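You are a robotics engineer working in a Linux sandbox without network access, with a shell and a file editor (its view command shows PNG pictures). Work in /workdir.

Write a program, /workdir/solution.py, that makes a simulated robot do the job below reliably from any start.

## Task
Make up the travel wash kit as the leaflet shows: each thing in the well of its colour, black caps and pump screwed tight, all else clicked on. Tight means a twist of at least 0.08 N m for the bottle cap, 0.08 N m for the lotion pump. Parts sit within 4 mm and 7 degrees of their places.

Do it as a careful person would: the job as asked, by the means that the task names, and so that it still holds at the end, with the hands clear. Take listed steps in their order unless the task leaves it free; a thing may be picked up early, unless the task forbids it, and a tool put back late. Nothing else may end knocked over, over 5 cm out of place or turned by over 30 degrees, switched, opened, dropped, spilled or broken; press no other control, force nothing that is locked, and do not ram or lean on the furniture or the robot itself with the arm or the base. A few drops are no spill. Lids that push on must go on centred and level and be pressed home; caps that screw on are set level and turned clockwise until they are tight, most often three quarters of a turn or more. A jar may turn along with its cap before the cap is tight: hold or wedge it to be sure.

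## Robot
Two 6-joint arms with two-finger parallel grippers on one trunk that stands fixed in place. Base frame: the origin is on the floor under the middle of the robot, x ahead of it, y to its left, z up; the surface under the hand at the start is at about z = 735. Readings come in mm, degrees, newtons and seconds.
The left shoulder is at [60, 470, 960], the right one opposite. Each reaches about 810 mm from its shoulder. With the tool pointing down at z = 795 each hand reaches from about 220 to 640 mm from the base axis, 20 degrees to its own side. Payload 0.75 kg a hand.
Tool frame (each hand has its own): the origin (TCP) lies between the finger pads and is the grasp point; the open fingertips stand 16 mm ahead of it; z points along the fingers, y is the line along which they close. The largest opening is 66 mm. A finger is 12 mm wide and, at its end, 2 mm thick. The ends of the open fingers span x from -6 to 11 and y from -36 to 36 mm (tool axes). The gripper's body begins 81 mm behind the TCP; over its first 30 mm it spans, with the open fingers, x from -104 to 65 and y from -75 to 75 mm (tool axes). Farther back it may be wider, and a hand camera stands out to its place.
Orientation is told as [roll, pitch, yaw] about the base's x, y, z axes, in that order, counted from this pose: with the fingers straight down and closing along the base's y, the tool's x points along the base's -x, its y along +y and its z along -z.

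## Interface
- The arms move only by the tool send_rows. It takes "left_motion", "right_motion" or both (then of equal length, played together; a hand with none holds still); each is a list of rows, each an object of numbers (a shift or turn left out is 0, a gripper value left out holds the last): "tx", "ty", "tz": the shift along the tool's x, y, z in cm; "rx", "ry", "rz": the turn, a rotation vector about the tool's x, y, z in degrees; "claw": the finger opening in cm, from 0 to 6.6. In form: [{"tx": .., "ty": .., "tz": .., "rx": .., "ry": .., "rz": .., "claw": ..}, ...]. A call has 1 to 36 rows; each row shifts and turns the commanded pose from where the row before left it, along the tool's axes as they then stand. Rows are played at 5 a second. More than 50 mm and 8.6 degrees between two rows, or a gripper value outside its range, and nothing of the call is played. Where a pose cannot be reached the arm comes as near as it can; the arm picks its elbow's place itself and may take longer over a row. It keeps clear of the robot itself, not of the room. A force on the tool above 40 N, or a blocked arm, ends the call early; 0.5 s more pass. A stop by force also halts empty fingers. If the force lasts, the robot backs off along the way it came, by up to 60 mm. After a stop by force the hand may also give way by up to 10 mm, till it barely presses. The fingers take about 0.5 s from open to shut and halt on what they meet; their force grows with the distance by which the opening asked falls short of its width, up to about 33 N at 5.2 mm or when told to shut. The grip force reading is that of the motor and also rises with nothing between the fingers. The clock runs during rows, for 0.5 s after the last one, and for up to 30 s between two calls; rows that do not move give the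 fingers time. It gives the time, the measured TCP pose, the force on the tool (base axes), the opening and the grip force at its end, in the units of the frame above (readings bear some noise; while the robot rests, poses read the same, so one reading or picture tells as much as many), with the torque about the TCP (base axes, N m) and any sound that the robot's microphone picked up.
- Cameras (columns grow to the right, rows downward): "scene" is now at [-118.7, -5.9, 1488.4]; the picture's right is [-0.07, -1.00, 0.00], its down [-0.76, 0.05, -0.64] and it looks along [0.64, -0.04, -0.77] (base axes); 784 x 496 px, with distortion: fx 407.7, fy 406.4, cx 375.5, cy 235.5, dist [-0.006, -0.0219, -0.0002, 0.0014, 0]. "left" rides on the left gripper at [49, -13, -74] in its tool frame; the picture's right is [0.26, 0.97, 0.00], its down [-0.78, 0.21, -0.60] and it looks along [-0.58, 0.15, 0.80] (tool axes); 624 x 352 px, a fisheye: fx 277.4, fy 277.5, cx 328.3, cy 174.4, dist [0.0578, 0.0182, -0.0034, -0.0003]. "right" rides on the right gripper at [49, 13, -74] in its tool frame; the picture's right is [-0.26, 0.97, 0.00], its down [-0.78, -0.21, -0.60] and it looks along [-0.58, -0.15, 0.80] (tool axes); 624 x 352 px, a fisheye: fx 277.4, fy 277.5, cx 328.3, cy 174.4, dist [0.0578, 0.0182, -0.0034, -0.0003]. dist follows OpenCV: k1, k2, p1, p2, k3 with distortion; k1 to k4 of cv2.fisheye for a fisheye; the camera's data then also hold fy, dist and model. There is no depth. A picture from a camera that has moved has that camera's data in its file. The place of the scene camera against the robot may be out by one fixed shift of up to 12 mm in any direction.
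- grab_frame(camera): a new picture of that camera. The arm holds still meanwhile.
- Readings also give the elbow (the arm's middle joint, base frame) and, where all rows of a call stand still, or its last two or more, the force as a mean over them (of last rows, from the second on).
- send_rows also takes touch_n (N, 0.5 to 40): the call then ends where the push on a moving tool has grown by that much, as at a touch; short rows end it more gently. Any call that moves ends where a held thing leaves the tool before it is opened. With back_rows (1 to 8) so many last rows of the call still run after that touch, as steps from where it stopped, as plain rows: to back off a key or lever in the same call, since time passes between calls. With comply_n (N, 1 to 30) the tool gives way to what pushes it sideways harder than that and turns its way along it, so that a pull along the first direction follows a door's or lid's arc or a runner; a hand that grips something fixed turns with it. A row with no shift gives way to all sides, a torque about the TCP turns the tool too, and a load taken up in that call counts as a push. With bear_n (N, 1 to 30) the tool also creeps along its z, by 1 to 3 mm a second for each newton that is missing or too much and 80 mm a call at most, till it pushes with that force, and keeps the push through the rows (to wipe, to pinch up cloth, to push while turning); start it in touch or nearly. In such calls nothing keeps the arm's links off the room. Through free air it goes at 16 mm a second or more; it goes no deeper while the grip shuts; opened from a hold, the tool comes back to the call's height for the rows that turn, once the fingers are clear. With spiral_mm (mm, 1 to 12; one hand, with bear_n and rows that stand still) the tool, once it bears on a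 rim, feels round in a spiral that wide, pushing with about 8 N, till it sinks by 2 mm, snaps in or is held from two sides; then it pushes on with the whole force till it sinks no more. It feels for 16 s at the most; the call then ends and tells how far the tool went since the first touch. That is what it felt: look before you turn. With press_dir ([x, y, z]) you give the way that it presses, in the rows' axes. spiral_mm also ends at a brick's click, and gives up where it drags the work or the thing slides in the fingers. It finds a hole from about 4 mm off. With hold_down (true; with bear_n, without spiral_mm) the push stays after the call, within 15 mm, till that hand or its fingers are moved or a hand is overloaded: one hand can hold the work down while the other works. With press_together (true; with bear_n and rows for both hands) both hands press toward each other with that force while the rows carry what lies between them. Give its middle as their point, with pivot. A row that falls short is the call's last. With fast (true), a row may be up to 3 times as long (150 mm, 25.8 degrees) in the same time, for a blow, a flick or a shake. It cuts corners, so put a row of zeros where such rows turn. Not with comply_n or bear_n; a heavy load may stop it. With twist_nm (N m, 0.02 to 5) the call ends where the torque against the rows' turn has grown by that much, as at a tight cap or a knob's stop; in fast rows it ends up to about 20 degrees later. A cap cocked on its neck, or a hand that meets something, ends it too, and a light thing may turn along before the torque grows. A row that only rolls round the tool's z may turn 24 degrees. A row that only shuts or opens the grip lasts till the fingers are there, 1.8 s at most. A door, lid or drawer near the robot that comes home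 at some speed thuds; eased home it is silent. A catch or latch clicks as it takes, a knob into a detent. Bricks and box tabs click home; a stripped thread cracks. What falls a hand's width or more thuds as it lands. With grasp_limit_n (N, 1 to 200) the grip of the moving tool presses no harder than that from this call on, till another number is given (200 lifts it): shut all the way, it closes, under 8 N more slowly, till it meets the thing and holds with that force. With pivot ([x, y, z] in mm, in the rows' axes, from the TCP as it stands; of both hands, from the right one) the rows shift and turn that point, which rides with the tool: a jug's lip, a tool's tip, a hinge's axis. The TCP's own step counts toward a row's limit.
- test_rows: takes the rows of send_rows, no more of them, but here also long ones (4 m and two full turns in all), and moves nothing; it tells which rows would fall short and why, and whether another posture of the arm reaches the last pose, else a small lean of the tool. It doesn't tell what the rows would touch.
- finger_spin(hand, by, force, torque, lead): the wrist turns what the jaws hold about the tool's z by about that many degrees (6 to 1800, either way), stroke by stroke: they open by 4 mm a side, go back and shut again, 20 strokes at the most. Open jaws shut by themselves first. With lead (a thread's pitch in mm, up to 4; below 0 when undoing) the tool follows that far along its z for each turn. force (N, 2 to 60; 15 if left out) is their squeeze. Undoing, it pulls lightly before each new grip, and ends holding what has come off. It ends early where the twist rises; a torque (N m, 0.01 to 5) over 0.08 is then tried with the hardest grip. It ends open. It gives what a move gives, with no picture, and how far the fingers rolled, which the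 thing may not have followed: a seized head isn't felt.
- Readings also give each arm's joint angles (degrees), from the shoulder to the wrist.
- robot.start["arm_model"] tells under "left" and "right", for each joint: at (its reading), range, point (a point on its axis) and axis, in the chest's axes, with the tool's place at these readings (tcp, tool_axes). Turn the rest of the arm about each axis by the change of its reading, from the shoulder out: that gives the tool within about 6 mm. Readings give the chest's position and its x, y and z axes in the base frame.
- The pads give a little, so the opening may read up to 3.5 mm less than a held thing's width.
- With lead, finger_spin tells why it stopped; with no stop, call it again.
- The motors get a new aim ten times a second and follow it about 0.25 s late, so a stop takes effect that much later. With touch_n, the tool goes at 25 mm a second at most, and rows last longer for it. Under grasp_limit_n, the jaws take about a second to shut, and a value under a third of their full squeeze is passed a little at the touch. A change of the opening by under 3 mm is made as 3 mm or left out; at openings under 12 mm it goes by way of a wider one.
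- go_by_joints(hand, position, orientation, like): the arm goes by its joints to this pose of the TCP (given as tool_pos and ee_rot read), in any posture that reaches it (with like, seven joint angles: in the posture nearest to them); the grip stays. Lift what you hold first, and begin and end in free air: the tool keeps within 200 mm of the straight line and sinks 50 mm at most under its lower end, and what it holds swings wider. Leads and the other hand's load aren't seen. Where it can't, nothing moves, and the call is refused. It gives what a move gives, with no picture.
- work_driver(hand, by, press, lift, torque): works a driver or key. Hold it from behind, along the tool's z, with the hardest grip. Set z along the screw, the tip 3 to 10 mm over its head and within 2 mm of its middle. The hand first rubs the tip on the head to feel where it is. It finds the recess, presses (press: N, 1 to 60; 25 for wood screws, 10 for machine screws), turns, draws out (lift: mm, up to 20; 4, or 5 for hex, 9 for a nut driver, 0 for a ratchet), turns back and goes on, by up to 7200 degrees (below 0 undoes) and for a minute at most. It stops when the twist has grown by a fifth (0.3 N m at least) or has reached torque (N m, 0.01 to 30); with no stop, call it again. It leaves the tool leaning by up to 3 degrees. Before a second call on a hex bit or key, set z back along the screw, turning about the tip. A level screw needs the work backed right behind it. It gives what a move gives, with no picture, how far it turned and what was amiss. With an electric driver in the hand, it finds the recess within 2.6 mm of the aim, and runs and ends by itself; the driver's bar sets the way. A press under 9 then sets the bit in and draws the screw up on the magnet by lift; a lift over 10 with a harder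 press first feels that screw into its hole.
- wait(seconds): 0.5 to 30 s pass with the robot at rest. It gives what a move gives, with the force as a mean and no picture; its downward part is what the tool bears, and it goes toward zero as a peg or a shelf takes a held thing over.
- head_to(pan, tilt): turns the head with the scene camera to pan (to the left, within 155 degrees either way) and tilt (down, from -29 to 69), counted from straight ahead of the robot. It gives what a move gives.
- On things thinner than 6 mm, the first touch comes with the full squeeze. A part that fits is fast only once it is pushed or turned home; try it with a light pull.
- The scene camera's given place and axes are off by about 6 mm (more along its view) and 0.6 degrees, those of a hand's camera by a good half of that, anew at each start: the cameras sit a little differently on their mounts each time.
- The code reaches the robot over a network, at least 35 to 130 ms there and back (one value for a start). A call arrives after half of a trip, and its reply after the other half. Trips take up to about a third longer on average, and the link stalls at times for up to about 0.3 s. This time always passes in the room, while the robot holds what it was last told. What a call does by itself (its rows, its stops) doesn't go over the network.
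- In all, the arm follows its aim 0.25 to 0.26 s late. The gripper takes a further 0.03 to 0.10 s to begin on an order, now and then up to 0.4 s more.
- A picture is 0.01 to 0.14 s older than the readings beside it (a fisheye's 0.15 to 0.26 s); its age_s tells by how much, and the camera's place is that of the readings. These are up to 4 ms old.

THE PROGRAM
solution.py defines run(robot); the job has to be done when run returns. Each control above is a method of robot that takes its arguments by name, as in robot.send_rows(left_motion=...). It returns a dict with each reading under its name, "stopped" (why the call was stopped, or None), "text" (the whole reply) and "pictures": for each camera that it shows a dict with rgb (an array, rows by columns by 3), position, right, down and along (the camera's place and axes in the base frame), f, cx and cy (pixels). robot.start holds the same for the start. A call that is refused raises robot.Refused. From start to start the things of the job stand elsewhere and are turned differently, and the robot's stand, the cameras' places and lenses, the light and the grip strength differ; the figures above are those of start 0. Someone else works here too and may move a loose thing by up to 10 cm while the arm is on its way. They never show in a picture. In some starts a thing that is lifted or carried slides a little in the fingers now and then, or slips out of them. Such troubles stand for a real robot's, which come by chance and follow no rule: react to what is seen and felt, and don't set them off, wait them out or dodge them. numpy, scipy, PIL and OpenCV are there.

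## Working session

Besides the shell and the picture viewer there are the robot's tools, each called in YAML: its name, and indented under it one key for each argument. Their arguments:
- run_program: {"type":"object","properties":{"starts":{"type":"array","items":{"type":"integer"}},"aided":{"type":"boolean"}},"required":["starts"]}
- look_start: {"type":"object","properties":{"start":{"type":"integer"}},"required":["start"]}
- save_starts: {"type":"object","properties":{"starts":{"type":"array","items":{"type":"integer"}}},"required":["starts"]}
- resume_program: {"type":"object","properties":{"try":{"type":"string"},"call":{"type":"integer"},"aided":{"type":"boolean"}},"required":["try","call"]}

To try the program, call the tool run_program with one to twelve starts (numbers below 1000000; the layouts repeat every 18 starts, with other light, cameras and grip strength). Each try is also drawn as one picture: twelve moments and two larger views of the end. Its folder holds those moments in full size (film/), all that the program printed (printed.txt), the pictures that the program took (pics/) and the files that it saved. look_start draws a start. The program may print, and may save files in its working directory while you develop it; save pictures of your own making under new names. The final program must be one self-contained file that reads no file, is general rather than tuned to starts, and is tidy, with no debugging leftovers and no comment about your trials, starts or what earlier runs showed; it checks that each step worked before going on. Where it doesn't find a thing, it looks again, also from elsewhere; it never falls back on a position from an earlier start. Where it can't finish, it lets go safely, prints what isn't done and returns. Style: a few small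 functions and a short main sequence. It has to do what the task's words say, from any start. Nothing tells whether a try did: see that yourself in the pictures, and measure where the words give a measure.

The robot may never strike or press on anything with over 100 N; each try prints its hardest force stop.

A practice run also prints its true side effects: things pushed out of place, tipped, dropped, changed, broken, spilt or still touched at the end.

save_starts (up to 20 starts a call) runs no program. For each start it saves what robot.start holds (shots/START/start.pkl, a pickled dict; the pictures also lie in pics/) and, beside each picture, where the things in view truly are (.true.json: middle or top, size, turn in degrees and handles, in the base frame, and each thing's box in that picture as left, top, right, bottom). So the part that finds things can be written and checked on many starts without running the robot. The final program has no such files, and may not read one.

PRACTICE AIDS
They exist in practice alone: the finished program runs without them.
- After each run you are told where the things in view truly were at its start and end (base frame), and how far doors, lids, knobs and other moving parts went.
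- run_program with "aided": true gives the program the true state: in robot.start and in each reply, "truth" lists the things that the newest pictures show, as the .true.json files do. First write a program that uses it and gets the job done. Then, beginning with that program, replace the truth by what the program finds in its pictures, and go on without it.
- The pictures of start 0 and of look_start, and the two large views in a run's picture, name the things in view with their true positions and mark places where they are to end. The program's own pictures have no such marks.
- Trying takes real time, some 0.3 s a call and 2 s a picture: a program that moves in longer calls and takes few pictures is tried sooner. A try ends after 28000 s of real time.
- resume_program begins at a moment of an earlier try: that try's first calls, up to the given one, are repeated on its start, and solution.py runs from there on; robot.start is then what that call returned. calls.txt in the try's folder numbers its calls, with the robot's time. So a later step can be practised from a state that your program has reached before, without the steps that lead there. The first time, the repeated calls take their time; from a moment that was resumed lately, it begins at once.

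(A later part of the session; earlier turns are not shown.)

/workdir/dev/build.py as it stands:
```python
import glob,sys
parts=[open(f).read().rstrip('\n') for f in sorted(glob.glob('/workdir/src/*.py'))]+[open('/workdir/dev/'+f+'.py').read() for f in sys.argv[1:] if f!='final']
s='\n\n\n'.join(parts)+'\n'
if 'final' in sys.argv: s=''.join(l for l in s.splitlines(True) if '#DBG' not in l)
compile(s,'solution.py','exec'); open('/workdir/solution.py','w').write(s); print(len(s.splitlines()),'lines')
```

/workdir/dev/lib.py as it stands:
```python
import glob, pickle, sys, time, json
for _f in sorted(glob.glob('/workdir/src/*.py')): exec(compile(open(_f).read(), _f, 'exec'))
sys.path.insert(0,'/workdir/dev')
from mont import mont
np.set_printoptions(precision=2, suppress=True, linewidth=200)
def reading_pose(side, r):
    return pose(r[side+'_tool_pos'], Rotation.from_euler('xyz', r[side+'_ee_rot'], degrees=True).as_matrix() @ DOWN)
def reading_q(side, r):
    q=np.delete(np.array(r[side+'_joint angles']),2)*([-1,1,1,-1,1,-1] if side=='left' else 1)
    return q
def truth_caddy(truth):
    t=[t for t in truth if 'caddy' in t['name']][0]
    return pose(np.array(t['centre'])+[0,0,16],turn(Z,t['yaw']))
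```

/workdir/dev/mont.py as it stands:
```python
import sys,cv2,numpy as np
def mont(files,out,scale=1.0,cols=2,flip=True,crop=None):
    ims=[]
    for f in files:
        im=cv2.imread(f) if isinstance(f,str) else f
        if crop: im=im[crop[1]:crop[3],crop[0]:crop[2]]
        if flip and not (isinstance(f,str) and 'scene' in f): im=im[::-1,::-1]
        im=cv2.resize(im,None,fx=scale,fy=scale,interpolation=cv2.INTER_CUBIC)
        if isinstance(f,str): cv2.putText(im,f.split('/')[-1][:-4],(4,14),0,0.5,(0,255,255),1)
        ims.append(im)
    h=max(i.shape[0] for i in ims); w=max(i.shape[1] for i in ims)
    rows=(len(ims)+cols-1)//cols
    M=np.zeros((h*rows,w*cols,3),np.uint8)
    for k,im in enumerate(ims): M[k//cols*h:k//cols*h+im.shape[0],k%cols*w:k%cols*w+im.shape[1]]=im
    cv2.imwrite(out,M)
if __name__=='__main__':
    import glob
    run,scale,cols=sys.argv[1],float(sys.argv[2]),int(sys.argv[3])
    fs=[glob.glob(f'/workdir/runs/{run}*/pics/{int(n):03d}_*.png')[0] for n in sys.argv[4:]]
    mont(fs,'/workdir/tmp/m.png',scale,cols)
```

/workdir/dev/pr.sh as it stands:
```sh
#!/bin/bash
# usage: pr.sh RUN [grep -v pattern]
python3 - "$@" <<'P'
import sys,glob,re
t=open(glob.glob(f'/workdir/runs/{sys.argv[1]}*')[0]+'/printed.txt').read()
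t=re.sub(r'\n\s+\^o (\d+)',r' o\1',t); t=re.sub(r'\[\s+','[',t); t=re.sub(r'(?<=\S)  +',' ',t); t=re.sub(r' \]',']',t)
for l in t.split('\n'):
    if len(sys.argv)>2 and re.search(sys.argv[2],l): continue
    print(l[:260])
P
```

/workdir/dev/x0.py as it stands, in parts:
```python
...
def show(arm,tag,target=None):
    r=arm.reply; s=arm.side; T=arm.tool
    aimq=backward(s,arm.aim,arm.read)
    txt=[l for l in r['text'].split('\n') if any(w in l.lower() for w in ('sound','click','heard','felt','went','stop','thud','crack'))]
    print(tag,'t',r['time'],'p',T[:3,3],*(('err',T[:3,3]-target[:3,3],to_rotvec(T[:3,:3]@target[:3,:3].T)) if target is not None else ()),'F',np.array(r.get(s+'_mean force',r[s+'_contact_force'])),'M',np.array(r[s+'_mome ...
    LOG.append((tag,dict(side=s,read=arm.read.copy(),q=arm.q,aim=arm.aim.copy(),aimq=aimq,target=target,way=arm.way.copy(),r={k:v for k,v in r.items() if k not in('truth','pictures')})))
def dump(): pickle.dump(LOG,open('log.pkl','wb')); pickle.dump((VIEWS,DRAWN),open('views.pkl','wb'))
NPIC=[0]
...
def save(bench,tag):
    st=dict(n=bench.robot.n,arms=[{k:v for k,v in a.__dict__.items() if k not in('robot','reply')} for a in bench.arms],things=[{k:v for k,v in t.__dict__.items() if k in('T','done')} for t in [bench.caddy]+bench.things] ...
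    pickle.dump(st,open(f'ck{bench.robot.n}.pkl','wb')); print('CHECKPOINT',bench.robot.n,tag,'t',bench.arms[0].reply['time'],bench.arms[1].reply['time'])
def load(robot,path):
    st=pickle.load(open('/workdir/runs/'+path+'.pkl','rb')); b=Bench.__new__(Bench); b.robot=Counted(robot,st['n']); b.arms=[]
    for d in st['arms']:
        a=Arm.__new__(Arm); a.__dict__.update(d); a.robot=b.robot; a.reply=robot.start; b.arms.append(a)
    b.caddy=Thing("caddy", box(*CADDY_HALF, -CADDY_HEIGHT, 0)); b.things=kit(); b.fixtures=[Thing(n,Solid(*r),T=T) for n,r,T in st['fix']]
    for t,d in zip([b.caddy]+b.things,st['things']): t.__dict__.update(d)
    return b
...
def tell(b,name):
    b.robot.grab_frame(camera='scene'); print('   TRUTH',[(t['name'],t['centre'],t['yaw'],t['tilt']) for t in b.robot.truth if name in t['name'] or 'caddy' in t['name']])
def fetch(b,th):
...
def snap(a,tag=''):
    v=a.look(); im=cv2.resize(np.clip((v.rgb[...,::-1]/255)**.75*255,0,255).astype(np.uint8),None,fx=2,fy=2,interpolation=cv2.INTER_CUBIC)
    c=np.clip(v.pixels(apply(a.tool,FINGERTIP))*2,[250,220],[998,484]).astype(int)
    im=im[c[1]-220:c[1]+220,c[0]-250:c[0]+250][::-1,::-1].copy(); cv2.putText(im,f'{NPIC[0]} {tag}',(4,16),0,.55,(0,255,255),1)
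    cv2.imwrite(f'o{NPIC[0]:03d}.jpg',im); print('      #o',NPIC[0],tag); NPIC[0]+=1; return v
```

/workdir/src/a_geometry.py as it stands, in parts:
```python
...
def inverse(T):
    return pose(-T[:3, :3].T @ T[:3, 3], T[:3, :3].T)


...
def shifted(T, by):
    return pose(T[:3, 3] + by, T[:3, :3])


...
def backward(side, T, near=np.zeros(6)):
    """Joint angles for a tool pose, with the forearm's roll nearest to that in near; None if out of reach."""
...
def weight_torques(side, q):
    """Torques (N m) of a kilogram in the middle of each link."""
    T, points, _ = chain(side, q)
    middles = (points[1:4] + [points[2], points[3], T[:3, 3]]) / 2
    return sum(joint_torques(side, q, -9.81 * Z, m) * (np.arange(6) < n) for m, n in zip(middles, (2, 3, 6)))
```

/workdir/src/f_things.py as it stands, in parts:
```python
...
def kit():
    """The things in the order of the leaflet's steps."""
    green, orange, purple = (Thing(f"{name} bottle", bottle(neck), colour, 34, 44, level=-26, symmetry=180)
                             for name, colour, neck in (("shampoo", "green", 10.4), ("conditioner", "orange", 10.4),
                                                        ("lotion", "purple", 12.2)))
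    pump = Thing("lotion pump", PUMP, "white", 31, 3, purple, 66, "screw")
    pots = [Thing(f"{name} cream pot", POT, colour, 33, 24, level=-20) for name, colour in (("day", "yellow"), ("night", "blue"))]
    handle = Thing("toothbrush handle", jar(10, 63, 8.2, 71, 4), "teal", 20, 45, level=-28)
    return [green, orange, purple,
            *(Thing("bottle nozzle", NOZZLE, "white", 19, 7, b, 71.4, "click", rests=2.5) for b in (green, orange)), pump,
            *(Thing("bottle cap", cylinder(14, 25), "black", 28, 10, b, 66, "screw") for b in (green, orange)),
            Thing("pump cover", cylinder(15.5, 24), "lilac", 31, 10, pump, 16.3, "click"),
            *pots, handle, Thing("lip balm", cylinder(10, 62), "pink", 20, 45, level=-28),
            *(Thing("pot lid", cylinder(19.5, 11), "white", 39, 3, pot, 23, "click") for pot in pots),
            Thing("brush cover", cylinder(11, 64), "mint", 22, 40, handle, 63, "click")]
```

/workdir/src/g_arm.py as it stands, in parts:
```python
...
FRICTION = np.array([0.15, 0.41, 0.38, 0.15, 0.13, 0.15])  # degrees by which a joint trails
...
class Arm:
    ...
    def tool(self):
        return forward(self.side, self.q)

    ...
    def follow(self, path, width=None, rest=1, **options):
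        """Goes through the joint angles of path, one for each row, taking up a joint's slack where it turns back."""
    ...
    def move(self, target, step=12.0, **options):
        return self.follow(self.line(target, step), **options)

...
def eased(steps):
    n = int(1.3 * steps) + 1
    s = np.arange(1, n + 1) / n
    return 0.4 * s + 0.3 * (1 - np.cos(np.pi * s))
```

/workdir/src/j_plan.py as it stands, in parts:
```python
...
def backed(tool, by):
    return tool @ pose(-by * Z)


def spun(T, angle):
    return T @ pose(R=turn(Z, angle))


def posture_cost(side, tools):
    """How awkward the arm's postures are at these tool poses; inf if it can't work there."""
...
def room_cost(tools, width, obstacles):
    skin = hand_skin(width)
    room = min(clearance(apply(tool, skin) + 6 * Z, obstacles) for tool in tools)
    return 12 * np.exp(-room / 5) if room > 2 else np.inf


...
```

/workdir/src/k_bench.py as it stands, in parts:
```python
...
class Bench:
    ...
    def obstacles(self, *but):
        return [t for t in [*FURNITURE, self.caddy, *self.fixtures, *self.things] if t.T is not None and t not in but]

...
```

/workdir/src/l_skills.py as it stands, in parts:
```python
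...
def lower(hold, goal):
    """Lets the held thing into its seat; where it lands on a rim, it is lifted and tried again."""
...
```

View /workdir/tmp/m.png

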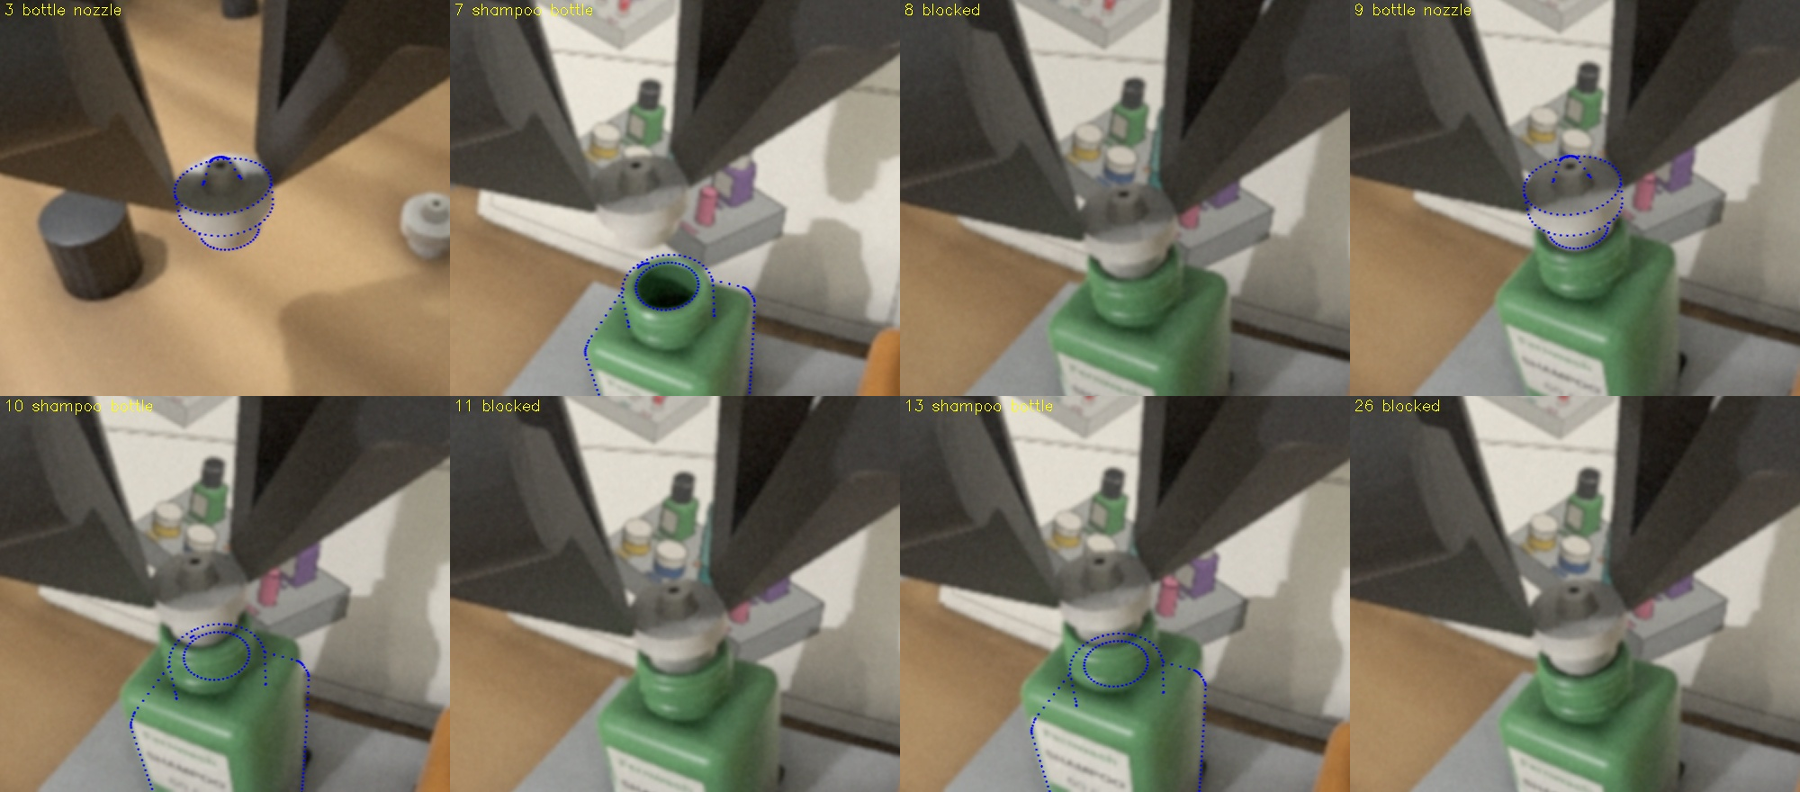

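```bash
cd /workdir && sed -i 's/71.4, "click", rests=2.5)/71.4, "click", rests=6.5)/' src/f_things.py && python3 - <<'E'
p='/workdir/dev/x0.py'; s=open(p).read()
s+='''
SENT=[]
_send=Arm.send
def send(self,rows,**o):
    r=_send(self,rows,**o); SENT.append((self.side,'send',self.read.copy(),backward(self.side,self.aim,self.read),self.way.copy(),self.push.copy(),self.width,len(rows))); return r
Arm.send=send
_anchor=Arm.anchor
def anchor(self):
    _anchor(self); SENT.append((self.side,'anchor',self.read.copy(),backward(self.side,self.aim,self.read),self.way.copy(),self.push.copy(),self.width,0))
Arm.anchor=anchor
'''
s=s.replace("def dump(): ","def dump(): pickle.dump(SENT,open('sent.pkl','wb')); ")
open(p,'w').write(s)
E
python3 dev/build.py x0 x5
```

```text
1205 lines
```

resume_program:
  try: "010_start0"
  call: 165
  aided: true

```text
start 0: the program ran to its end; ended at 307 s after 57 calls; force stops 0; side effects: none; picture: runs/013_start0/film.png
truly, at the start (base frame, mm): wash kit caddy middle [459.0, -71.0, 751.0], turned -89.0 degrees; shampoo bottle middle [376.0, 338.0, 774.0], turned 157.0 degrees; conditioner bottle middle [396.0, 172.0, 774.0], turned -65.0 degrees; lotion bottle middle [341.0, -44.0, 774.0], turned -143.0 degrees; day cream pot middle [336.0, -131.0, 750.0], turned 9.0 degrees; night cream pot middle [274.0, -157.0, 750.0], turned 88.0 degrees; toothbrush handle middle [251.0, -304.0, 770.0], turned -58.0 degrees; lip balm middle [265.0, -1.0, 766.0], turned 93.0 degrees; bottle nozzle middle [348.0, 114.0, 743.0], turned -118.0 degrees; bottle cap middle [531.0, 309.0, 747.0], turned 20.0 degrees; bottle nozzle middle [411.0, 96.0, 743.0], turned 122.0 degrees; bottle cap middle [335.0, 167.0, 747.0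], turned -128.0 degrees; pot lid middle [296.0, 273.0, 740.0], turned 49.0 degrees; pot lid middle [575.0, 207.0, 740.0], turned 82.0 degrees; lotion pump middle [298.0, -332.0, 750.0], turned -87.0 degrees; pump cover middle [404.0, -314.0, 747.0], turned -77.0 degrees
truly, at the end (base frame, mm): wash kit caddy middle [460.0, -71.0, 751.0], turned -89.0 degrees; shampoo bottle middle [492.0, -5.0, 780.0], turned 92.0 degrees; conditioner bottle middle [494.0, -70.0, 780.0], turned -89.0 degrees; lotion bottle middle [495.0, -137.0, 780.0], turned -88.0 degrees; day cream pot middle [336.0, -131.0, 750.0], turned 9.0 degrees; night cream pot middle [274.0, -157.0, 750.0], turned 88.0 degrees; toothbrush handle middle [251.0, -304.0, 770.0], turned -58.0 degrees; lip balm middle [265.0, -1.0, 766.0], turned 93.0 degrees; bottle nozzle middle [492.0, -5.0, 819.0], turned -136.0 degrees; bottle cap middle [531.0, 309.0, 747.0], turned 20.0 degrees; bottle nozzle middle [494.0, -70.0, 820.0], turned 102.0 degrees; bottle cap middle [335.0, 167.0, 747.0], turned -128.0 degrees; pot lid middle [296.0, 273.0, 740.0], turned 49.0 degrees; pot lid middle [575.0, 207.0, 740.0], turned 82.0 degrees; lotion pump middle [298.0, -332.0, 750.0], turned -87.0 degrees; pump cover middle [404.0, -314.0, 747.0], turned -77.0 degrees
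e [ 2.01 -0.1   0.74] [-0.04  0.15  0.  ] 0.65 251 grow 0.41
        ^o 14
      glide miss [ 1.12 -1.38 -0.5 ] drift [ 0.82 -1.41 -0.69] [-1.  1. -1.  1.  1. -1.]
   gripped t 286.8 p [418.2   92.47 762.8 ] err [ 1.61 -0.58  0.6 ] [-0.08 -0.1  -0.33] F [ -9.15 -13.95   3.63] M [ 0.14 -0.06 -0.01] w 17.8 33.0 
      see bottle nozzle [-0.22 -0.15 -0.11] [-2.62  1.52 -0.01] 0.68 69 grow -0.14
        ^o 15
   travel right share 0.15 spare 5.0 needed 25.0 rows 10
      see bottle nozzle [0.15 0.15 0.44] [ 1.03 -1.3  -0.01] 0.81 80 grow 0.43
        ^o 16
      caddy [0.37 0.11 0.  ] [-0.    0.    0.02] 1.0 27
      see conditioner bottle [-0.58  0.79 -0.14] [ 0.09 -0.11  0.85] 0.84 115 grow 0.2
        ^o 17
      glide miss [ 0.13 -0.55 -0.  ] drift [ 0.09 -0.39 -0.  ] [-1.  1. -1.  1.  1. -1.]
      see bottle nozzle [0.05 0.12 0.44] [ 0.92 -1.17 -0.  ] 0.78 77 grow 0.54
        ^o 18
      caddy [0.07 0.41 0.06] [-0.   -0.01  0.1 ] 1.0 47
      see conditioner bottle [-1.19  0.44 -0.2 ] [ 0.05  0.16 -0.72] 0.87 123 grow -0.02
        ^o 19
      glide miss [-0.48 -1.44 -0.82] drift [-0.25 -1.39 -0.58] [-1.  1.  1. -1. -1.  1.]
      glide miss [-0.55 -0.74 -0.95] drift [-0.63 -1.91 -1.24] [ 1.  1.  1. -1. -1.  1.]
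   down 4 t 299.7 p [497.49 -71.21 846.42] err [0.06 1.27 7.49] [ 0.07 -0.13 -0.  ] F [-2.8 -3.1  5.6] M [-0.2   0.23 -0.02] w 17.7 32.9 
      #o 20 in
   press 6 t 301.0 p [497.83 -72.91 843.29] err [ 0.4  -0.44  4.35] [-0.15  0.21 -0.06] F [-4.34 -3.27 14.57] M [-0.15  0.11  0.01] w 17.7 32.5 
      TEXT 216 heard: snap
   press 10 t 302.1 p [498.34 -72.31 838.39] err [ 0.91  0.17 -0.55] [-0.21  0.01  0.14] F [ 0.63 -0.1  23.69] M [-0.14  0.26 -0.04] w 17.7 33.6 
   eased t 303.5 p [498.14 -71.83 838.4 ] err [ 0.71  0.65 -0.54] [-0.08  0.    0.19] F [ 5.1  3.3 -2.5] M [-0.03 -0.13  0.04] w 17.7 33.3 
snapped True
      #o 21 pressed
open t 305.2 p [498.05 -71.93 838.39] err [ 0.62  0.55 -0.55] [-0.16  0.07  0.29] F [-3.91 -3.87 -0.77] M [ 0.22 -0.15 -0.01] w 33.8 0.1 
      caddy [-0.23 -0.1  -0.12] [ 0.   -0.01 -0.1 ] 0.97 67
      see conditioner bottle [-0.71  0.72 -0.05] [ 0.21  0.02 -1.42] 0.85 56 grow -0.62
        ^o 22
      see bottle nozzle [0.04 0.1  0.05] [-0.22  0.48  0.  ] 0.62 53 grow 0.29
        ^o 23
on base [-0.1   0.04 71.45]
   TRUTH [('wash kit caddy', [460.0, -71.0, 751.0], -89.0, 0), ('bottle nozzle', [492.0, -5.0, 819.0], -136.0, 0), ('bottle nozzle', [494.0, -70.0, 820.0], 102.0, 0)]
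CHECKPOINT 222 end t 238.5 307.1
```

```bash
cd /workdir && dev/pr.sh 013 'glide|travel' | head -60
```

```text
CHECKPOINT 165 bottle nozzle t 238.5 238.5
  plan bottle nozzle 3.4 right 28 0 62 43 [497.15 -4.65 813.1] True
      see bottle nozzle [2.45 0.85 0.18] [0.04 -0.04 -0.] 0.61 78 grow 0.3 o0
      see bottle nozzle [1.98 0.48 0.33] [0.04 -0.06 -0.] 0.64 165 grow 0.29 o1
      see bottle nozzle [1.9 0.45 0.72] [-0.07 0.06 -0.] 0.67 257 grow 0.31 o2
   gripped t 251.8 p [353.49 112.04 763.33] err [0.19 0.94 1.15] [0.43 0.09 -0.01] F [-8.57 -16.06 3.58] M [0.22 -0.21 0.02] w 17.7 33.3 
      see bottle nozzle [-0.3 -0.24 -0.41] [-3.17 1.81 0.01] 0.66 69 grow -0.29 o3
      see bottle nozzle [-0.08 -0.16 0.76] [0.05 -0.18 -0.] 0.74 77 grow 0.79 o4
      caddy [0.6 -0.44 -0.6] [0.06 0.31 0.11] 1.0 19
      see shampoo bottle [-1.08 -1.14 -0.25] [0.21 0.5 -0.1] 0.81 109 grow -0.14 o5
      see bottle nozzle [0.38 0.17 0.24] [1.52 -1.51 -0.01] 0.77 79 grow 0.25 o6
      caddy [0.8 -0.24 -0.59] [0.06 0.31 0.16] 1.0 27
      see shampoo bottle [-0.63 -1.04 -0.23] [0.04 0.55 0.1] 0.73 98 grow -0.83 o7
   down 4 t 265.1 p [496.63 -7.29 847.5] err [0.8 -0.27 6.87] [0.07 -0.19 -0.07] F [-3.3 -4.4 5.4] M [-0.17 0.07 -0.04] w 17.7 32.9 
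      #o 8 in
   press 6 t 266.6 p [496.93 -6.57 844.98] err [1.1 0.44 4.35] [-0.2 -0.18 0.24] F [-7.42 -10.13 13.78] M [0.32 -0.22 0.02] w 17.7 33.0 
   press 10 t 268.0 p [496.73 -7.69 844.21] err [0.9 -0.67 3.58] [0.14 -0.26 -0.17] F [10.01 8.63 15.62] M [0.22 -0.2 -0.01] w 17.7 33.5 
      TEXT 188 heard: snap
   press 14 t 269.3 p [496.13 -8.05 838.87] err [0.3 -1.04 -1.76] [-0.26 -0.24 -0.01] F [-4.27 -8.03 29.3] M [-0.11 0.13 -0.02] w 17.8 32.8 
   eased t 270.5 p [496.42 -6.56 838.89] err [0.59 0.46 -1.74] [-0.05 -0.31 -0.06] F [-6.2 -10.5 4.8] M [-0.11 0. -0.07] w 17.7 33.0 
snapped True
      #o 9 pressed
open t 272.6 p [496.23 -6.26 838.89] err [0.4 0.75 -1.74] [0.01 -0.25 -0.02] F [1.21 2.3 0.33] M [-0.17 0.07 0.02] w 33.8 0.0 
      caddy [0.86 -0.63 -0.59] [0.07 0.31 -0.25] 1.0 35
      see shampoo bottle [-0.48 -0.29 -0.09] [-0.06 -0.59 -0.7] 0.71 52 grow -0.96 o10
      see bottle nozzle [0.1 0.23 0.1] [-0.17 1.01 -0.] 0.68 58 grow 0.21 o11
on base [-0.23 0.1 71.5]
   TRUTH [('wash kit caddy', [460.0, -71.0, 751.0], -89.0, 0), ('bottle nozzle', [492.0, -5.0, 819.0], -136.0, 0), ('bottle nozzle', [411.0, 96.0, 743.0], 122.0, 0)]
CHECKPOINT 194 bottle nozzle t 238.5 274.8
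  plan bottle nozzle 3.8 right 28 0 62 43 [499.96 -71.46 812.4] True
      see bottle nozzle [1.44 -0.16 0.5] [0.03 -0.02 0.] 0.64 81 grow 0.26 o12
      see bottle nozzle [2.74 0.54 -0.68] [0.06 0.04 0.] 0.65 166 grow 0.48 o13
      see bottle nozzle [2.01 -0.1 0.74] [-0.04 0.15 0.] 0.65 251 grow 0.41 o14
   gripped t 286.8 p [418.2 92.47 762.8] err [1.61 -0.58 0.6] [-0.08 -0.1 -0.33] F [-9.15 -13.95 3.63] M [0.14 -0.06 -0.01] w 17.8 33.0 
      see bottle nozzle [-0.22 -0.15 -0.11] [-2.62 1.52 -0.01] 0.68 69 grow -0.14 o15
      see bottle nozzle [0.15 0.15 0.44] [1.03 -1.3 -0.01] 0.81 80 grow 0.43 o16
      caddy [0.37 0.11 0.] [-0. 0. 0.02] 1.0 27
      see conditioner bottle [-0.58 0.79 -0.14] [0.09 -0.11 0.85] 0.84 115 grow 0.2 o17
      see bottle nozzle [0.05 0.12 0.44] [0.92 -1.17 -0.] 0.78 77 grow 0.54 o18
      caddy [0.07 0.41 0.06] [-0. -0.01 0.1] 1.0 47
      see conditioner bottle [-1.19 0.44 -0.2] [0.05 0.16 -0.72] 0.87 123 grow -0.02 o19
   down 4 t 299.7 p [497.49 -71.21 846.42] err [0.06 1.27 7.49] [0.07 -0.13 -0.] F [-2.8 -3.1 5.6] M [-0.2 0.23 -0.02] w 17.7 32.9 
      #o 20 in
   press 6 t 301.0 p [497.83 -72.91 843.29] err [0.4 -0.44 4.35] [-0.15 0.21 -0.06] F [-4.34 -3.27 14.57] M [-0.15 0.11 0.01] w 17.7 32.5 
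      TEXT 216 heard: snap
   press 10 t 302.1 p [498.34 -72.31 838.39] err [0.91 0.17 -0.55] [-0.21 0.01 0.14] F [0.63 -0.1 23.69] M [-0.14 0.26 -0.04] w 17.7 33.6 
   eased t 303.5 p [498.14 -71.83 838.4] err [0.71 0.65 -0.54] [-0.08 0. 0.19] F [5.1 3.3 -2.5] M [-0.03 -0.13 0.04] w 17.7 33.3 
snapped True
      #o 21 pressed
open t 305.2 p [498.05 -71.93 838.39] err [0.62 0.55 -0.55] [-0.16 0.07 0.29] F [-3.91 -3.87 -0.77] M [0.22 -0.15 -0.01] w 33.8 0.1 
      caddy [-0.23 -0.1 -0.12] [0. -0.01 -0.1] 0.97 67
      see conditioner bottle [-0.71 0.72 -0.05] [0.21 0.02 -1.42] 0.85 56 grow -0.62 o22
      see bottle nozzle [0.04 0.1 0.05] [-0.22 0.48 0.] 0.62 53 grow 0.29 o23
on base [-0.1 0.04 71.45]
   TRUTH [('wash kit caddy', [460.0, -71.0, 751.0], -89.0, 0), ('bottle nozzle', [492.0, -5.0, 819.0], -136.0, 0), ('bottle nozzle', [494.0, -70.0, 820.0], 102.0, 0)]
CHECKPOINT 222 end t 238.5 307.1
```

```bash
cd /workdir && sed -i 's/cylinder(14, 25), "black", 28, 10, b, 66, "screw")/cylinder(14, 25), "black", 28, 10, b, 66, "screw", rests=4)/' src/f_things.py && cat >> dev/x0.py <<'E'
def tr(b,*names):
    print('   TRUTH',*[f"{t['name'][:12]} {t['centre']} y{t['yaw']} t{t['tilt']};" for t in b.robot.truth if any(n in t['name'] for n in names) and t['centre'][2]>750])
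E
cat > dev/x6.py <<'E'
def run(robot):
    b=load(robot,'013_start0/ck222')
    try:
        th=b.things[6]
        h,goal=fetch(b,th); a=h.arm
        target=lower(h,goal); snap(a,'in'); tr(b,'cap','shampoo','caddy'); save(b,'cap on')
        T=target@h.held; held=h.held
        ok=[s for s in range(-120,121,6) if posture_cost(a.side,[spun(T,s)@inverse(held)])<6 and room_cost([spun(T,s)@inverse(held)],40,b.obstacles(th))<9]
        print('range',ok)
        hi,lo=max(ok),min(ok); now=0
        for k in range(9):
            z=a.tool[2,3]-target[2,3]
            def at(s,dz=0): return shifted(spun(T,s)@inverse(held),(z+dz)*Z)
            def arc(s0,s1,dz=0):
                path=[a.q]
                for sh in eased(abs(s1-s0)/5): path.append(backward(a.side,at(s0+sh*(s1-s0),dz),path[-1]))
                return path[1:]
            if k:
                a.send([{'claw':3.8},{}]); a.follow(arc(now,hi)); now=hi; show(a,' back',at(hi))
                a.send([{'claw':0.},{},{},{},{}],grasp_limit_n=10); show(a,' shut',at(hi))
            a.follow(arc(now,lo,-1.5)); now=lo; show(a,f'stroke {k}',at(lo,-z)); snap(a); tr(b,'cap','shampoo','caddy')
        a.send([{'claw':4.3},{}]); a.move(backed(a.tool,40)); tell(b,'cap')
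        save(b,'end')
    finally: dump()
E
python3 dev/build.py x0 x6
```

```text
1218 lines
```

resume_program:
  try: "013_start0"
  call: 222
  aided: true

```text
start 0: the program crashed; ended at 394 s after 66 calls; force stops 0; side effects: kit cap0 is still touched; picture: runs/014_start0/film.png
truly, at the start (base frame, mm): wash kit caddy middle [459.0, -71.0, 751.0], turned -89.0 degrees; shampoo bottle middle [376.0, 338.0, 774.0], turned 157.0 degrees; conditioner bottle middle [396.0, 172.0, 774.0], turned -65.0 degrees; lotion bottle middle [341.0, -44.0, 774.0], turned -143.0 degrees; day cream pot middle [336.0, -131.0, 750.0], turned 9.0 degrees; night cream pot middle [274.0, -157.0, 750.0], turned 88.0 degrees; toothbrush handle middle [251.0, -304.0, 770.0], turned -58.0 degrees; lip balm middle [265.0, -1.0, 766.0], turned 93.0 degrees; bottle nozzle middle [348.0, 114.0, 743.0], turned -118.0 degrees; bottle cap middle [531.0, 309.0, 747.0], turned 20.0 degrees; bottle nozzle middle [411.0, 96.0, 743.0], turned 122.0 degrees; bottle cap middle [335.0, 167.0, 747.0], turned -128.0 degrees; pot lid middle [296.0, 273.0, 740.0], turned 49.0 degrees; pot lid middle [575.0, 207.0, 740.0], turned 82.0 degrees; lotion pump middle [298.0, -332.0, 750.0], turned -87.0 degrees; pump cover middle [404.0, -314.0, 747.0], turned -77.0 degrees
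truly, at the end (base frame, mm): wash kit caddy middle [461.0, -71.0, 751.0], turned -89.0 degrees; shampoo bottle middle [494.0, -2.0, 803.0], turned 91.0 degrees; conditioner bottle middle [495.0, -70.0, 780.0], turned -89.0 degrees; lotion bottle middle [495.0, -137.0, 780.0], turned -88.0 degrees; day cream pot middle [336.0, -131.0, 750.0], turned 9.0 degrees; night cream pot middle [274.0, -157.0, 750.0], turned 88.0 degrees; toothbrush handle middle [251.0, -304.0, 770.0], turned -58.0 degrees; lip balm middle [265.0, -1.0, 766.0], turned 93.0 degrees; bottle cap middle [494.0, -1.0, 850.0], turned 20.0 degrees; bottle nozzle middle [495.0, -70.0, 820.0], turned 101.0 degrees; bottle cap middle [335.0, 167.0, 747.0], turned -128.0 degrees; pot lid middle [296.0, 273.0, 740.0], turned 49.0 degrees; pot lid middle [575.0, 207.0, 740.0], turned 82.0 degrees; lotion pump middle [298.0, -332.0, 750.0], turned -87.0 degrees; pump cover middle [404.0, -314.0, 747.0], turned -77.0 degrees; toothbrush head middle [480.0, -323.0, 809.0], turned -90.0 degrees
-0.19] F [-2.4  2.1  3.6] M [ 0.15  0.15 -0.06] w 26.2 32.4 
   down 1 t 371.1 p [500.42  -3.92 841.98] err [ 0.45 -1.02  6.69] [-0.1  -0.14 -0.17] F [ 2.  -4.1  8.7] M [ 0.41  0.3  -0.11] w 26.2 32.2 
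      #o 17 blocked
      see bottle cap [-0.83  0.92  0.03] [ 3.74  2.78 -0.05] 0.88 50 grow 0.08
        ^o 18
      caddy [-0.11 -0.22 -0.05] [-0.    0.   -0.01] 0.97 131
      see shampoo bottle [2.48 0.97 0.05] [-0.54  1.3   1.  ] 0.56 30 grow 0.55
        ^o 19
      glide miss [ 0.08 -0.4   2.66] drift [-0.14 -0.15 -2.37] [ 1.  1.  1. -1. -1. -1.]
      glide miss [ 1.38 -1.73  6.64] drift [ 0.83 -1.37  2.27] [ 1.  1.  1. -1. -1.  1.]
   down 17 t 378.7 p [504.11  -6.76 865.56] err [ 1.22 -3.54 30.33] [-1.61 -0.82  0.14] F [ 3.7 -6.1 15.9] M [ 0.24  0.4  -0.07] w 26.2 33.1 
      #o 20 blocked
      see bottle cap [-1.25  1.62  0.21] [ 6.2   4.73 -0.16] 0.84 49 grow 0.12
        ^o 21
      caddy [0.28 0.53 0.02] [-0.02 -0.01  0.21] 0.96 125
      see shampoo bottle [1.97 2.26 0.05] [-1.08  1.16  0.6 ] 0.55 31 grow 0.92
        ^o 22
      glide miss [-0.67  1.17  3.48] drift [ 0.36 -0.55  4.71] [ 1. -1.  1. -1. -1.  1.]
      glide miss [ 1.81 -1.52  7.68] drift [ 1.62 -1.61  6.  ] [-1.  1. -1. -1. -1.  1.]
   down 17 t 386.0 p [506.68  -5.38 867.64] err [ 3.31 -3.58 32.76] [-1.63 -1.82 -0.06] F [-3.4  4.7 11.9] M [ 0.08 -0.09 -0.04] w 26.2 32.9 
      #o 23 blocked
      see bottle cap [-1.13  1.59 -0.14] [ 5.83  4.3  -0.13] 0.72 41 grow 0.06
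        ^o 24
      caddy [ 0.02 -0.17  0.  ] [0.03 0.01 0.11] 0.97 98
      see shampoo bottle [3.23 2.11 0.02] [-1.    1.55 -0.18] 0.4 17 grow -0.02
        ^o 25
      glide miss [-0.15 -0.48  2.44] drift [ 1.52 -1.95  6.  ] [ 1. -1.  1. -1.  1.  1.]
      glide miss [ 1.09 -1.91  5.87] drift [ 2.28 -3.28  6.  ] [ 1.  1. -1.  1.  1. -1.]
   down 17 t 393.2 p [501.23  -1.62 864.96] err [ 1.4  -3.36 29.83] [-1.63 -1.49  0.31] F [-4.   2.5  9.6] M [-0.18 -0.01 -0.03] w 26.2 33.3 
      #o 26 blocked
Traceback (most recent call last):
  File "solution.py", line 1199, in run
    target=lower(h,goal); snap(a,'in'); tr(b,'cap','shampoo','caddy'); save(b,'cap on')
  File "solution.py", line 1079, in lower
    raise Trouble("it does not go into its seat")
<run_path>.Trouble: it does not go into its seat
```

```bash
cd /workdir && dev/pr.sh 014 'glide|travel|#o' | head -70
```

```text
  plan bottle cap 3.0 left 28 0 -52 -53 [497.23 -5.39 806.86] True
      see bottle cap [5.06 -2.03 -0.7] [-0.06 -0.06 0.] 0.97 87 grow -0.17 o0
      see bottle cap [4.88 -2.19 -1.01] [-0. 0.01 -0.] 0.97 175 grow -0.08 o1
      see bottle cap [4.63 -1.42 -0.13] [0.06 -0. 0.] 0.98 263 grow -0.23 o2
   gripped t 324.2 p [537.94 308.41 763.46] err [0.88 -0.76 -0.87] [0.21 -0.01 -0.08] F [-8.54 1.84 4.14] M [-0.07 0.07 0.] w 26.2 32.5 
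      see bottle cap [0.22 -0.13 0.12] [0.07 0.05 -0.] 0.91 51 grow -0.06 o3
      see bottle cap [-0.22 0.17 0.13] [0.5 0.58 0.] 0.93 54 grow -0.03 o4
      caddy [-0.39 -0.4 -0.06] [0.01 0. 0.31] 1.0 122
      see shampoo bottle [0.06 0.72 -0.02] [0.14 -0.43 -0.69] 0.94 30 grow -0.42 o5
      see bottle cap [-0.19 0.09 -0.01] [0.44 0.39 0.01] 0.79 44 grow 0.01 o6
      caddy [-0.36 -0.22 0.05] [-0.01 0. -0.02] 1.0 147
      see shampoo bottle [-0.19 0.93 -0.04] [-0.16 -0.31 -0.05] 0.9 46 grow -0.35 o7
   down 17 t 338.1 p [495. -3. 851.45] err [-0.8 0.34 16.1] [0.25 0.22 -0.19] F [-11. 11.3 1.5] M [-0.06 -0.16 0.] w 26.2 33.4 
   down 9 t 339.7 p [496.6 -5.34 851.34] err [0.8 -1.99 16.] [-0.56 -0.21 -0.08] F [-0.4 2.4 7.1] M [0.22 0.03 -0.01] w 26.2 33.4 
      see bottle cap [-0.11 0.12 0.04] [0.52 0.42 0.] 0.88 49 grow -0.04 o9
      caddy [0.25 0.03 -0.03] [0. 0. -0.03] 0.98 149
      see shampoo bottle [-0.29 0.66 -0.05] [-0.19 -0.26 -0.51] 0.8 47 grow -0.71 o10
   down 17 t 346.2 p [495.6 -4.47 853.48] err [-0.36 -0.92 18.23] [0.08 0.07 0.01] F [2.5 -1.7 4.1] M [0.15 0.21 0.01] w 26.2 33.7 
   down 9 t 348.0 p [495.74 -4.18 845.77] err [-0.23 -0.63 10.52] [0.22 0.06 -0.04] F [2.6 -3.4 2.7] M [0.23 0.16 -0.05] w 26.2 32.7 
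   down 1 t 349.7 p [496.87 -4.54 842.12] err [0.9 -0.99 6.87] [-0.17 -0.26 -0.02] F [0.9 -2.1 6.7] M [0.4 0.27 -0.04] w 26.2 33.0 
      see bottle cap [-0.3 0.36 0.1] [1.11 1.08 -0.] 0.91 53 grow -0.09 o12
      caddy [0.01 -0.1 0.06] [-0.02 -0. 0.02] 0.98 151
      see shampoo bottle [1.26 0.42 0.04] [-0.42 0.68 -0.52] 0.63 38 grow 0.31 o13
   down 17 t 356.9 p [500.36 -4.93 853.88] err [0.53 -0.59 18.57] [0.21 0.54 0.08] F [1. -0.9 4.4] M [0.39 0.33 -0.04] w 26.2 33.2 
   down 9 t 358.6 p [500.51 -5.63 845.98] err [0.68 -1.29 10.67] [0.22 0.53 -0.11] F [-0.1 -0.9 5.4] M [0.42 0.33 -0.05] w 26.2 32.8 
   down 1 t 360.6 p [501.54 -6.58 842.54] err [1.71 -2.24 7.24] [-0.24 0.15 -0.1] F [1.3 -0.3 9.2] M [0.41 0.31 -0.03] w 26.2 33.4 
      see bottle cap [-0.76 0.8 0.08] [3.32 2.52 -0.04] 0.88 50 grow 0.1 o15
      caddy [1.13 -0.56 0.02] [0.01 0. -0.87] 0.97 143
      see shampoo bottle [1.43 0.71 0.04] [-0.3 0.65 -0.05] 0.5 27 grow 0.2 o16
   down 17 t 367.1 p [499.31 -3.4 853.74] err [-0.66 -0.49 18.45] [0.25 0.06 -0.05] F [13.6 -14.4 -2.6] M [0.16 0.14 -0.02] w 26.2 33.1 
   down 9 t 369.1 p [499.37 -3.38 847.43] err [-0.6 -0.47 12.14] [0.29 0.18 -0.19] F [-2.4 2.1 3.6] M [0.15 0.15 -0.06] w 26.2 32.4 
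   down 1 t 371.1 p [500.42 -3.92 841.98] err [0.45 -1.02 6.69] [-0.1 -0.14 -0.17] F [2. -4.1 8.7] M [0.41 0.3 -0.11] w 26.2 32.2 
      see bottle cap [-0.83 0.92 0.03] [3.74 2.78 -0.05] 0.88 50 grow 0.08 o18
      caddy [-0.11 -0.22 -0.05] [-0. 0. -0.01] 0.97 131
      see shampoo bottle [2.48 0.97 0.05] [-0.54 1.3 1.] 0.56 30 grow 0.55 o19
   down 17 t 378.7 p [504.11 -6.76 865.56] err [1.22 -3.54 30.33] [-1.61 -0.82 0.14] F [3.7 -6.1 15.9] M [0.24 0.4 -0.07] w 26.2 33.1 
      see bottle cap [-1.25 1.62 0.21] [6.2 4.73 -0.16] 0.84 49 grow 0.12 o21
      caddy [0.28 0.53 0.02] [-0.02 -0.01 0.21] 0.96 125
      see shampoo bottle [1.97 2.26 0.05] [-1.08 1.16 0.6] 0.55 31 grow 0.92 o22
   down 17 t 386.0 p [506.68 -5.38 867.64] err [3.31 -3.58 32.76] [-1.63 -1.82 -0.06] F [-3.4 4.7 11.9] M [0.08 -0.09 -0.04] w 26.2 32.9 
      see bottle cap [-1.13 1.59 -0.14] [5.83 4.3 -0.13] 0.72 41 grow 0.06 o24
      caddy [0.02 -0.17 0.] [0.03 0.01 0.11] 0.97 98
      see shampoo bottle [3.23 2.11 0.02] [-1. 1.55 -0.18] 0.4 17 grow -0.02 o25
   down 17 t 393.2 p [501.23 -1.62 864.96] err [1.4 -3.36 29.83] [-1.63 -1.49 0.31] F [-4. 2.5 9.6] M [-0.18 -0.01 -0.03] w 26.2 33.3 
Traceback (most recent call last):
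  File "solution.py", line 1199, in run
    target=lower(h,goal); snap(a,'in'); tr(b,'cap','shampoo','caddy'); save(b,'cap on')
  File "solution.py", line 1079, in lower
    raise Trouble("it does not go into its seat")
<run_path>.Trouble: it does not go into its seat
```

```bash
cd /workdir && sed -i 's/"screw", rests=4)/"screw", rests=7)/' src/f_things.py && cat > dev/f1.py <<'E'
exec(open('/workdir/dev/lib.py').read())
for r in sys.argv[1:]:
    S=pickle.load(open(glob.glob(f'/workdir/runs/{r}*/sent.pkl')[0],'rb'))
    last={}
    for side,kind,read,aimq,way,push,w,n in S:
        if aimq is None: continue
        g=weight_torques(side,read); e=read-aimq
        pred=np.array([0,.13,.055,0,0,0])*g+[0,0,0,0,.28,0]-way*(FRICTION+[0,.06*g[1],0,0,0,0])
        d=read-last.get(side,read); last[side]=read
        print(side[0],kind[0],f'{n:2d} w{w:3.0f} P{-push[2]:2.0f}',''.join('+' if v>0 else '-' for v in way),'moved',*[f'{v:6.2f}' for v in d[:5]],' res',*[f'{v:5.2f}' for v in (e-pred)],' e1',f'{e[1]:5.2f} g {g[1]:.1f}')
E
python3 dev/f1.py 014 | head -60
```

```text
r s 16 w 66 P-0 --+-++ moved   0.00   0.00   0.00   0.00   0.00  res  0.50  0.37  0.05 -0.28 -0.56  0.48  e1  1.16 g 2.0
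r a  0 w 66 P-0 --+-++ moved  -0.09  -0.03   0.02  -0.00   0.11  res  0.41  0.34  0.07 -0.28 -0.45  0.49  e1  1.14 g 2.0
l s 15 w 43 P-0 ++---+ moved   0.00   0.00   0.00   0.00   0.00  res -0.00 -0.05  0.49 -0.39 -0.30  0.56  e1  0.13 g 8.5
l a  0 w 43 P-0 ++---+ moved   0.06   0.23  -0.37   0.15   0.05  res  0.06  0.17  0.12 -0.24 -0.24  0.45  e1  0.36 g 8.6
l s  7 w 43 P-0 -++--+ moved  -5.40   0.83   5.68  -4.62  -7.70  res  0.09  0.21 -0.01  0.08 -0.21  0.15  e1  0.38 g 8.4
l s  8 w 43 P-0 -+---+ moved  -1.58   4.66  -2.64  -1.64  -2.09  res -0.02 -0.13  0.13  0.61  0.01 -0.50  e1  0.06 g 8.7
l s  5 w 43 P-0 -+---+ moved  -0.51   2.64  -1.73  -0.97  -1.01  res -0.06  0.13 -0.06  0.56 -0.13 -0.49  e1  0.34 g 8.9
l s  4 w 26 P-0 -+---+ moved  -0.00   0.06  -0.09  -0.19   0.04  res -0.06  0.19 -0.15  0.38 -0.10 -0.24  e1  0.40 g 8.9
l s 11 w 26 P-0 ---++- moved  -0.12  -6.46   0.03   7.44   5.14  res -0.06  0.19  0.30 -0.46 -0.26  0.93  e1  2.24 g 8.6
l s 16 w 26 P-0 -+---- moved -34.01  16.08 -46.50  31.02  19.89  res  0.04 -0.05  0.11 -0.04  0.30 -0.17  e1  0.32 g 11.1
l a  0 w 26 P-0 -+---- moved  -0.02   0.31  -0.37   0.01   0.06  res  0.02  0.26 -0.26 -0.03  0.35 -0.20  e1  0.63 g 11.1
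l s  7 w 26 P-0 --+--+ moved  -0.11  -0.09   2.89  -0.33  -3.47  res  0.02  0.21 -0.37 -0.08  0.31  0.03  e1  2.73 g 11.1
l s  4 w 26 P-0 --+--+ moved  -0.10  -0.10   1.96  -0.33  -1.94  res -0.13 -0.00  0.10  0.26 -0.09 -0.03  e1  2.51 g 11.1
l s  4 w 26 P-0 +++--+ moved   0.16   0.24   0.85  -0.32  -0.97  res  0.02 -0.01  0.56 -0.00 -0.42 -0.05  e1  0.35 g 11.1
l s  4 w 26 P-0 -++--+ moved  -0.12   0.63   0.02  -0.12  -0.43  res -0.00  0.07  0.46 -0.13 -0.19  0.28  e1  0.44 g 11.1
l s  5 w 26 P-0 -++--- moved   0.01   0.14   0.05  -0.35  -1.07  res  0.01 -0.39  0.07 -0.38 -0.22  0.25  e1 -0.02 g 11.1
l s  6 w 26 P-0 +--++- moved   0.20  -0.77  -1.98   0.62   3.41  res  0.04  0.30  0.68  0.01 -0.85 -0.10  e1  2.81 g 11.1
l s  4 w 26 P-0 +-+--+ moved   0.01  -0.13   0.37  -0.61  -0.36  res  0.01 -0.13  0.17 -0.02 -0.04  0.02  e1  2.39 g 11.1
l s  6 w 26 P-0 +++--+ moved   0.02   0.59   0.83   0.01  -1.12  res  0.09  0.28  0.13  0.05 -0.10  0.15  e1  0.65 g 11.1
l s  4 w 26 P-0 -++--+ moved  -0.21   0.21   0.34  -0.04  -0.76  res -0.01  0.15  0.09  0.01 -0.13 -0.02  e1  0.52 g 11.1
l s  6 w 26 P-0 +++--+ moved   0.01   0.62   0.33   0.01  -0.85  res -0.00  0.17 -0.03  0.13  0.06 -0.02  e1  0.53 g 11.1
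l s  6 w 26 P-0 +++--+ moved   0.07   0.24   0.44  -0.21  -1.16  res  0.07 -0.27 -0.00  0.03 -0.02  0.09  e1  0.10 g 11.1
l s  7 w 26 P-0 +--++- moved   0.16  -1.37  -2.73   0.30   4.70  res  0.06  0.48  0.29 -0.05 -0.45  0.12  e1  3.00 g 11.1
l s  4 w 26 P-0 +++--+ moved   0.46   0.66  -0.13  -1.78  -0.18  res  0.04  0.34  0.12 -0.14  0.48  0.29  e1  0.71 g 11.1
l s  4 w 26 P-0 +-+--- moved   0.01   0.01  -0.11  -0.06  -0.31  res  0.05 -0.06  0.24 -0.18  0.34 -0.13  e1  2.47 g 11.1
l s  8 w 26 P-0 +++--+ moved   0.00   0.76   0.44  -0.19  -1.17  res  0.07  0.17 -0.22 -0.21  0.58 -0.03  e1  0.54 g 11.2
l s  6 w 26 P-0 +++--+ moved  -0.01   0.75   0.12  -0.22  -0.85  res  0.06  0.32 -0.54 -0.29  0.76  0.18  e1  0.70 g 11.2
l s  7 w 26 P-0 +++--+ moved   0.02   0.24   0.42  -0.25  -1.25  res  0.08 -0.10 -0.53 -0.40  0.59  0.26  e1  0.27 g 11.2
l s  7 w 26 P-0 +--++- moved   0.05  -1.38  -2.71   0.84   4.52  res -0.04  0.59 -0.17 -0.08 -0.00  0.20  e1  3.13 g 11.2
l s  4 w 26 P-0 +-+--+ moved   0.34  -1.56   5.06  -2.13  -5.53  res -0.05  0.53 -0.28  0.17  0.45 -0.24  e1  3.04 g 11.1
l s  3 w 26 P-0 +-+--+ moved   0.07   0.01   0.40  -0.32  -0.56  res  0.03  0.62 -0.54 -0.05  0.47 -0.02  e1  3.12 g 11.0
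l s  6 w 26 P-0 --+--+ moved  -0.21  -0.09   1.62   0.07  -1.87  res -0.12  0.26  0.08  0.22 -0.14 -0.15  e1  2.76 g 11.0
l s  7 w 26 P-0 +++--+ moved   0.05   0.59   0.12  -0.35  -0.55  res -0.07  0.24 -0.26  0.09  0.36  0.02  e1  0.60 g 11.0
l s  7 w 26 P-0 +++--+ moved   0.05   0.45   0.42  -0.39  -1.34  res -0.02 -0.01 -0.21 -0.07  0.07  0.19  e1  0.35 g 11.0
l s  7 w 26 P-0 +--++- moved   0.16  -1.68  -2.81   1.17   4.98  res -0.03  0.59 -0.23  0.24  0.03 -0.16  e1  3.10 g 11.0
l s  4 w 26 P-0 +++--- moved   0.13   0.25   0.40  -0.58  -1.14  res -0.00  0.22 -0.14 -0.09  0.06 -0.06  e1  0.58 g 11.0
l s  5 w 26 P-0 +++--+ moved   0.01  -0.09   0.59  -0.56  -1.27  res  0.05 -0.16 -0.29 -0.50 -0.19 -0.16  e1  0.21 g 11.0
l s  9 w 26 P-0 ++++-+ moved  -0.13  -0.27   1.18  -0.52  -1.97  res -0.07 -0.95 -0.55 -0.64 -0.22  0.05  e1 -0.59 g 11.0
l s  4 w 26 P-0 ++-++- moved   0.20   0.06  -1.26   1.03   2.94  res -0.04  0.18 -0.01 -0.05 -0.12  0.15  e1  0.54 g 11.0
l s  4 w 26 P-0 +-+--+ moved   0.12  -2.31   5.95  -2.04  -7.56  res -0.01 -0.53 -0.01  0.11  0.21 -0.21  e1  1.94 g 10.8
l s  6 w 26 P-0 -+---+ moved  -0.03   0.19   0.22  -0.69  -1.54  res  0.04 -1.02  0.04 -0.41 -0.51  0.37  e1 -0.67 g 10.8
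l s 10 w 26 P-0 -+-++- moved  -0.14   0.08   0.22   0.04  -1.22  res -0.05 -1.30 -0.87  0.05 -0.27  0.07  e1 -0.95 g 10.8
l s  3 w 26 P-0 ++-++- moved   0.03   0.17  -1.10   1.19   2.52  res -0.20  0.14 -0.47  0.53 -0.49 -0.65  e1  0.49 g 10.9
l s  5 w 26 P-0 +-+-++ moved   0.13  -1.23   2.52  -1.36  -1.10  res -0.02 -0.65  0.07 -0.41 -0.67  0.63  e1  1.80 g 10.7
l s  6 w 26 P-0 ++-++- moved  -0.11   0.26  -0.18   0.20  -0.34  res -0.11 -0.67 -0.53 -0.01 -0.33 -0.15  e1 -0.33 g 10.7
l s  9 w 26 P-0 ++-++- moved  -0.15  -0.01   0.53  -0.13  -1.26  res -0.27 -0.98 -0.98  0.31 -0.34 -0.76  e1 -0.64 g 10.7
l s  3 w 26 P-0 ++-++- moved   0.02   0.10  -0.76   0.54   2.16  res -0.43  0.41 -0.25  0.10 -0.92 -0.31  e1  0.75 g 10.7
```

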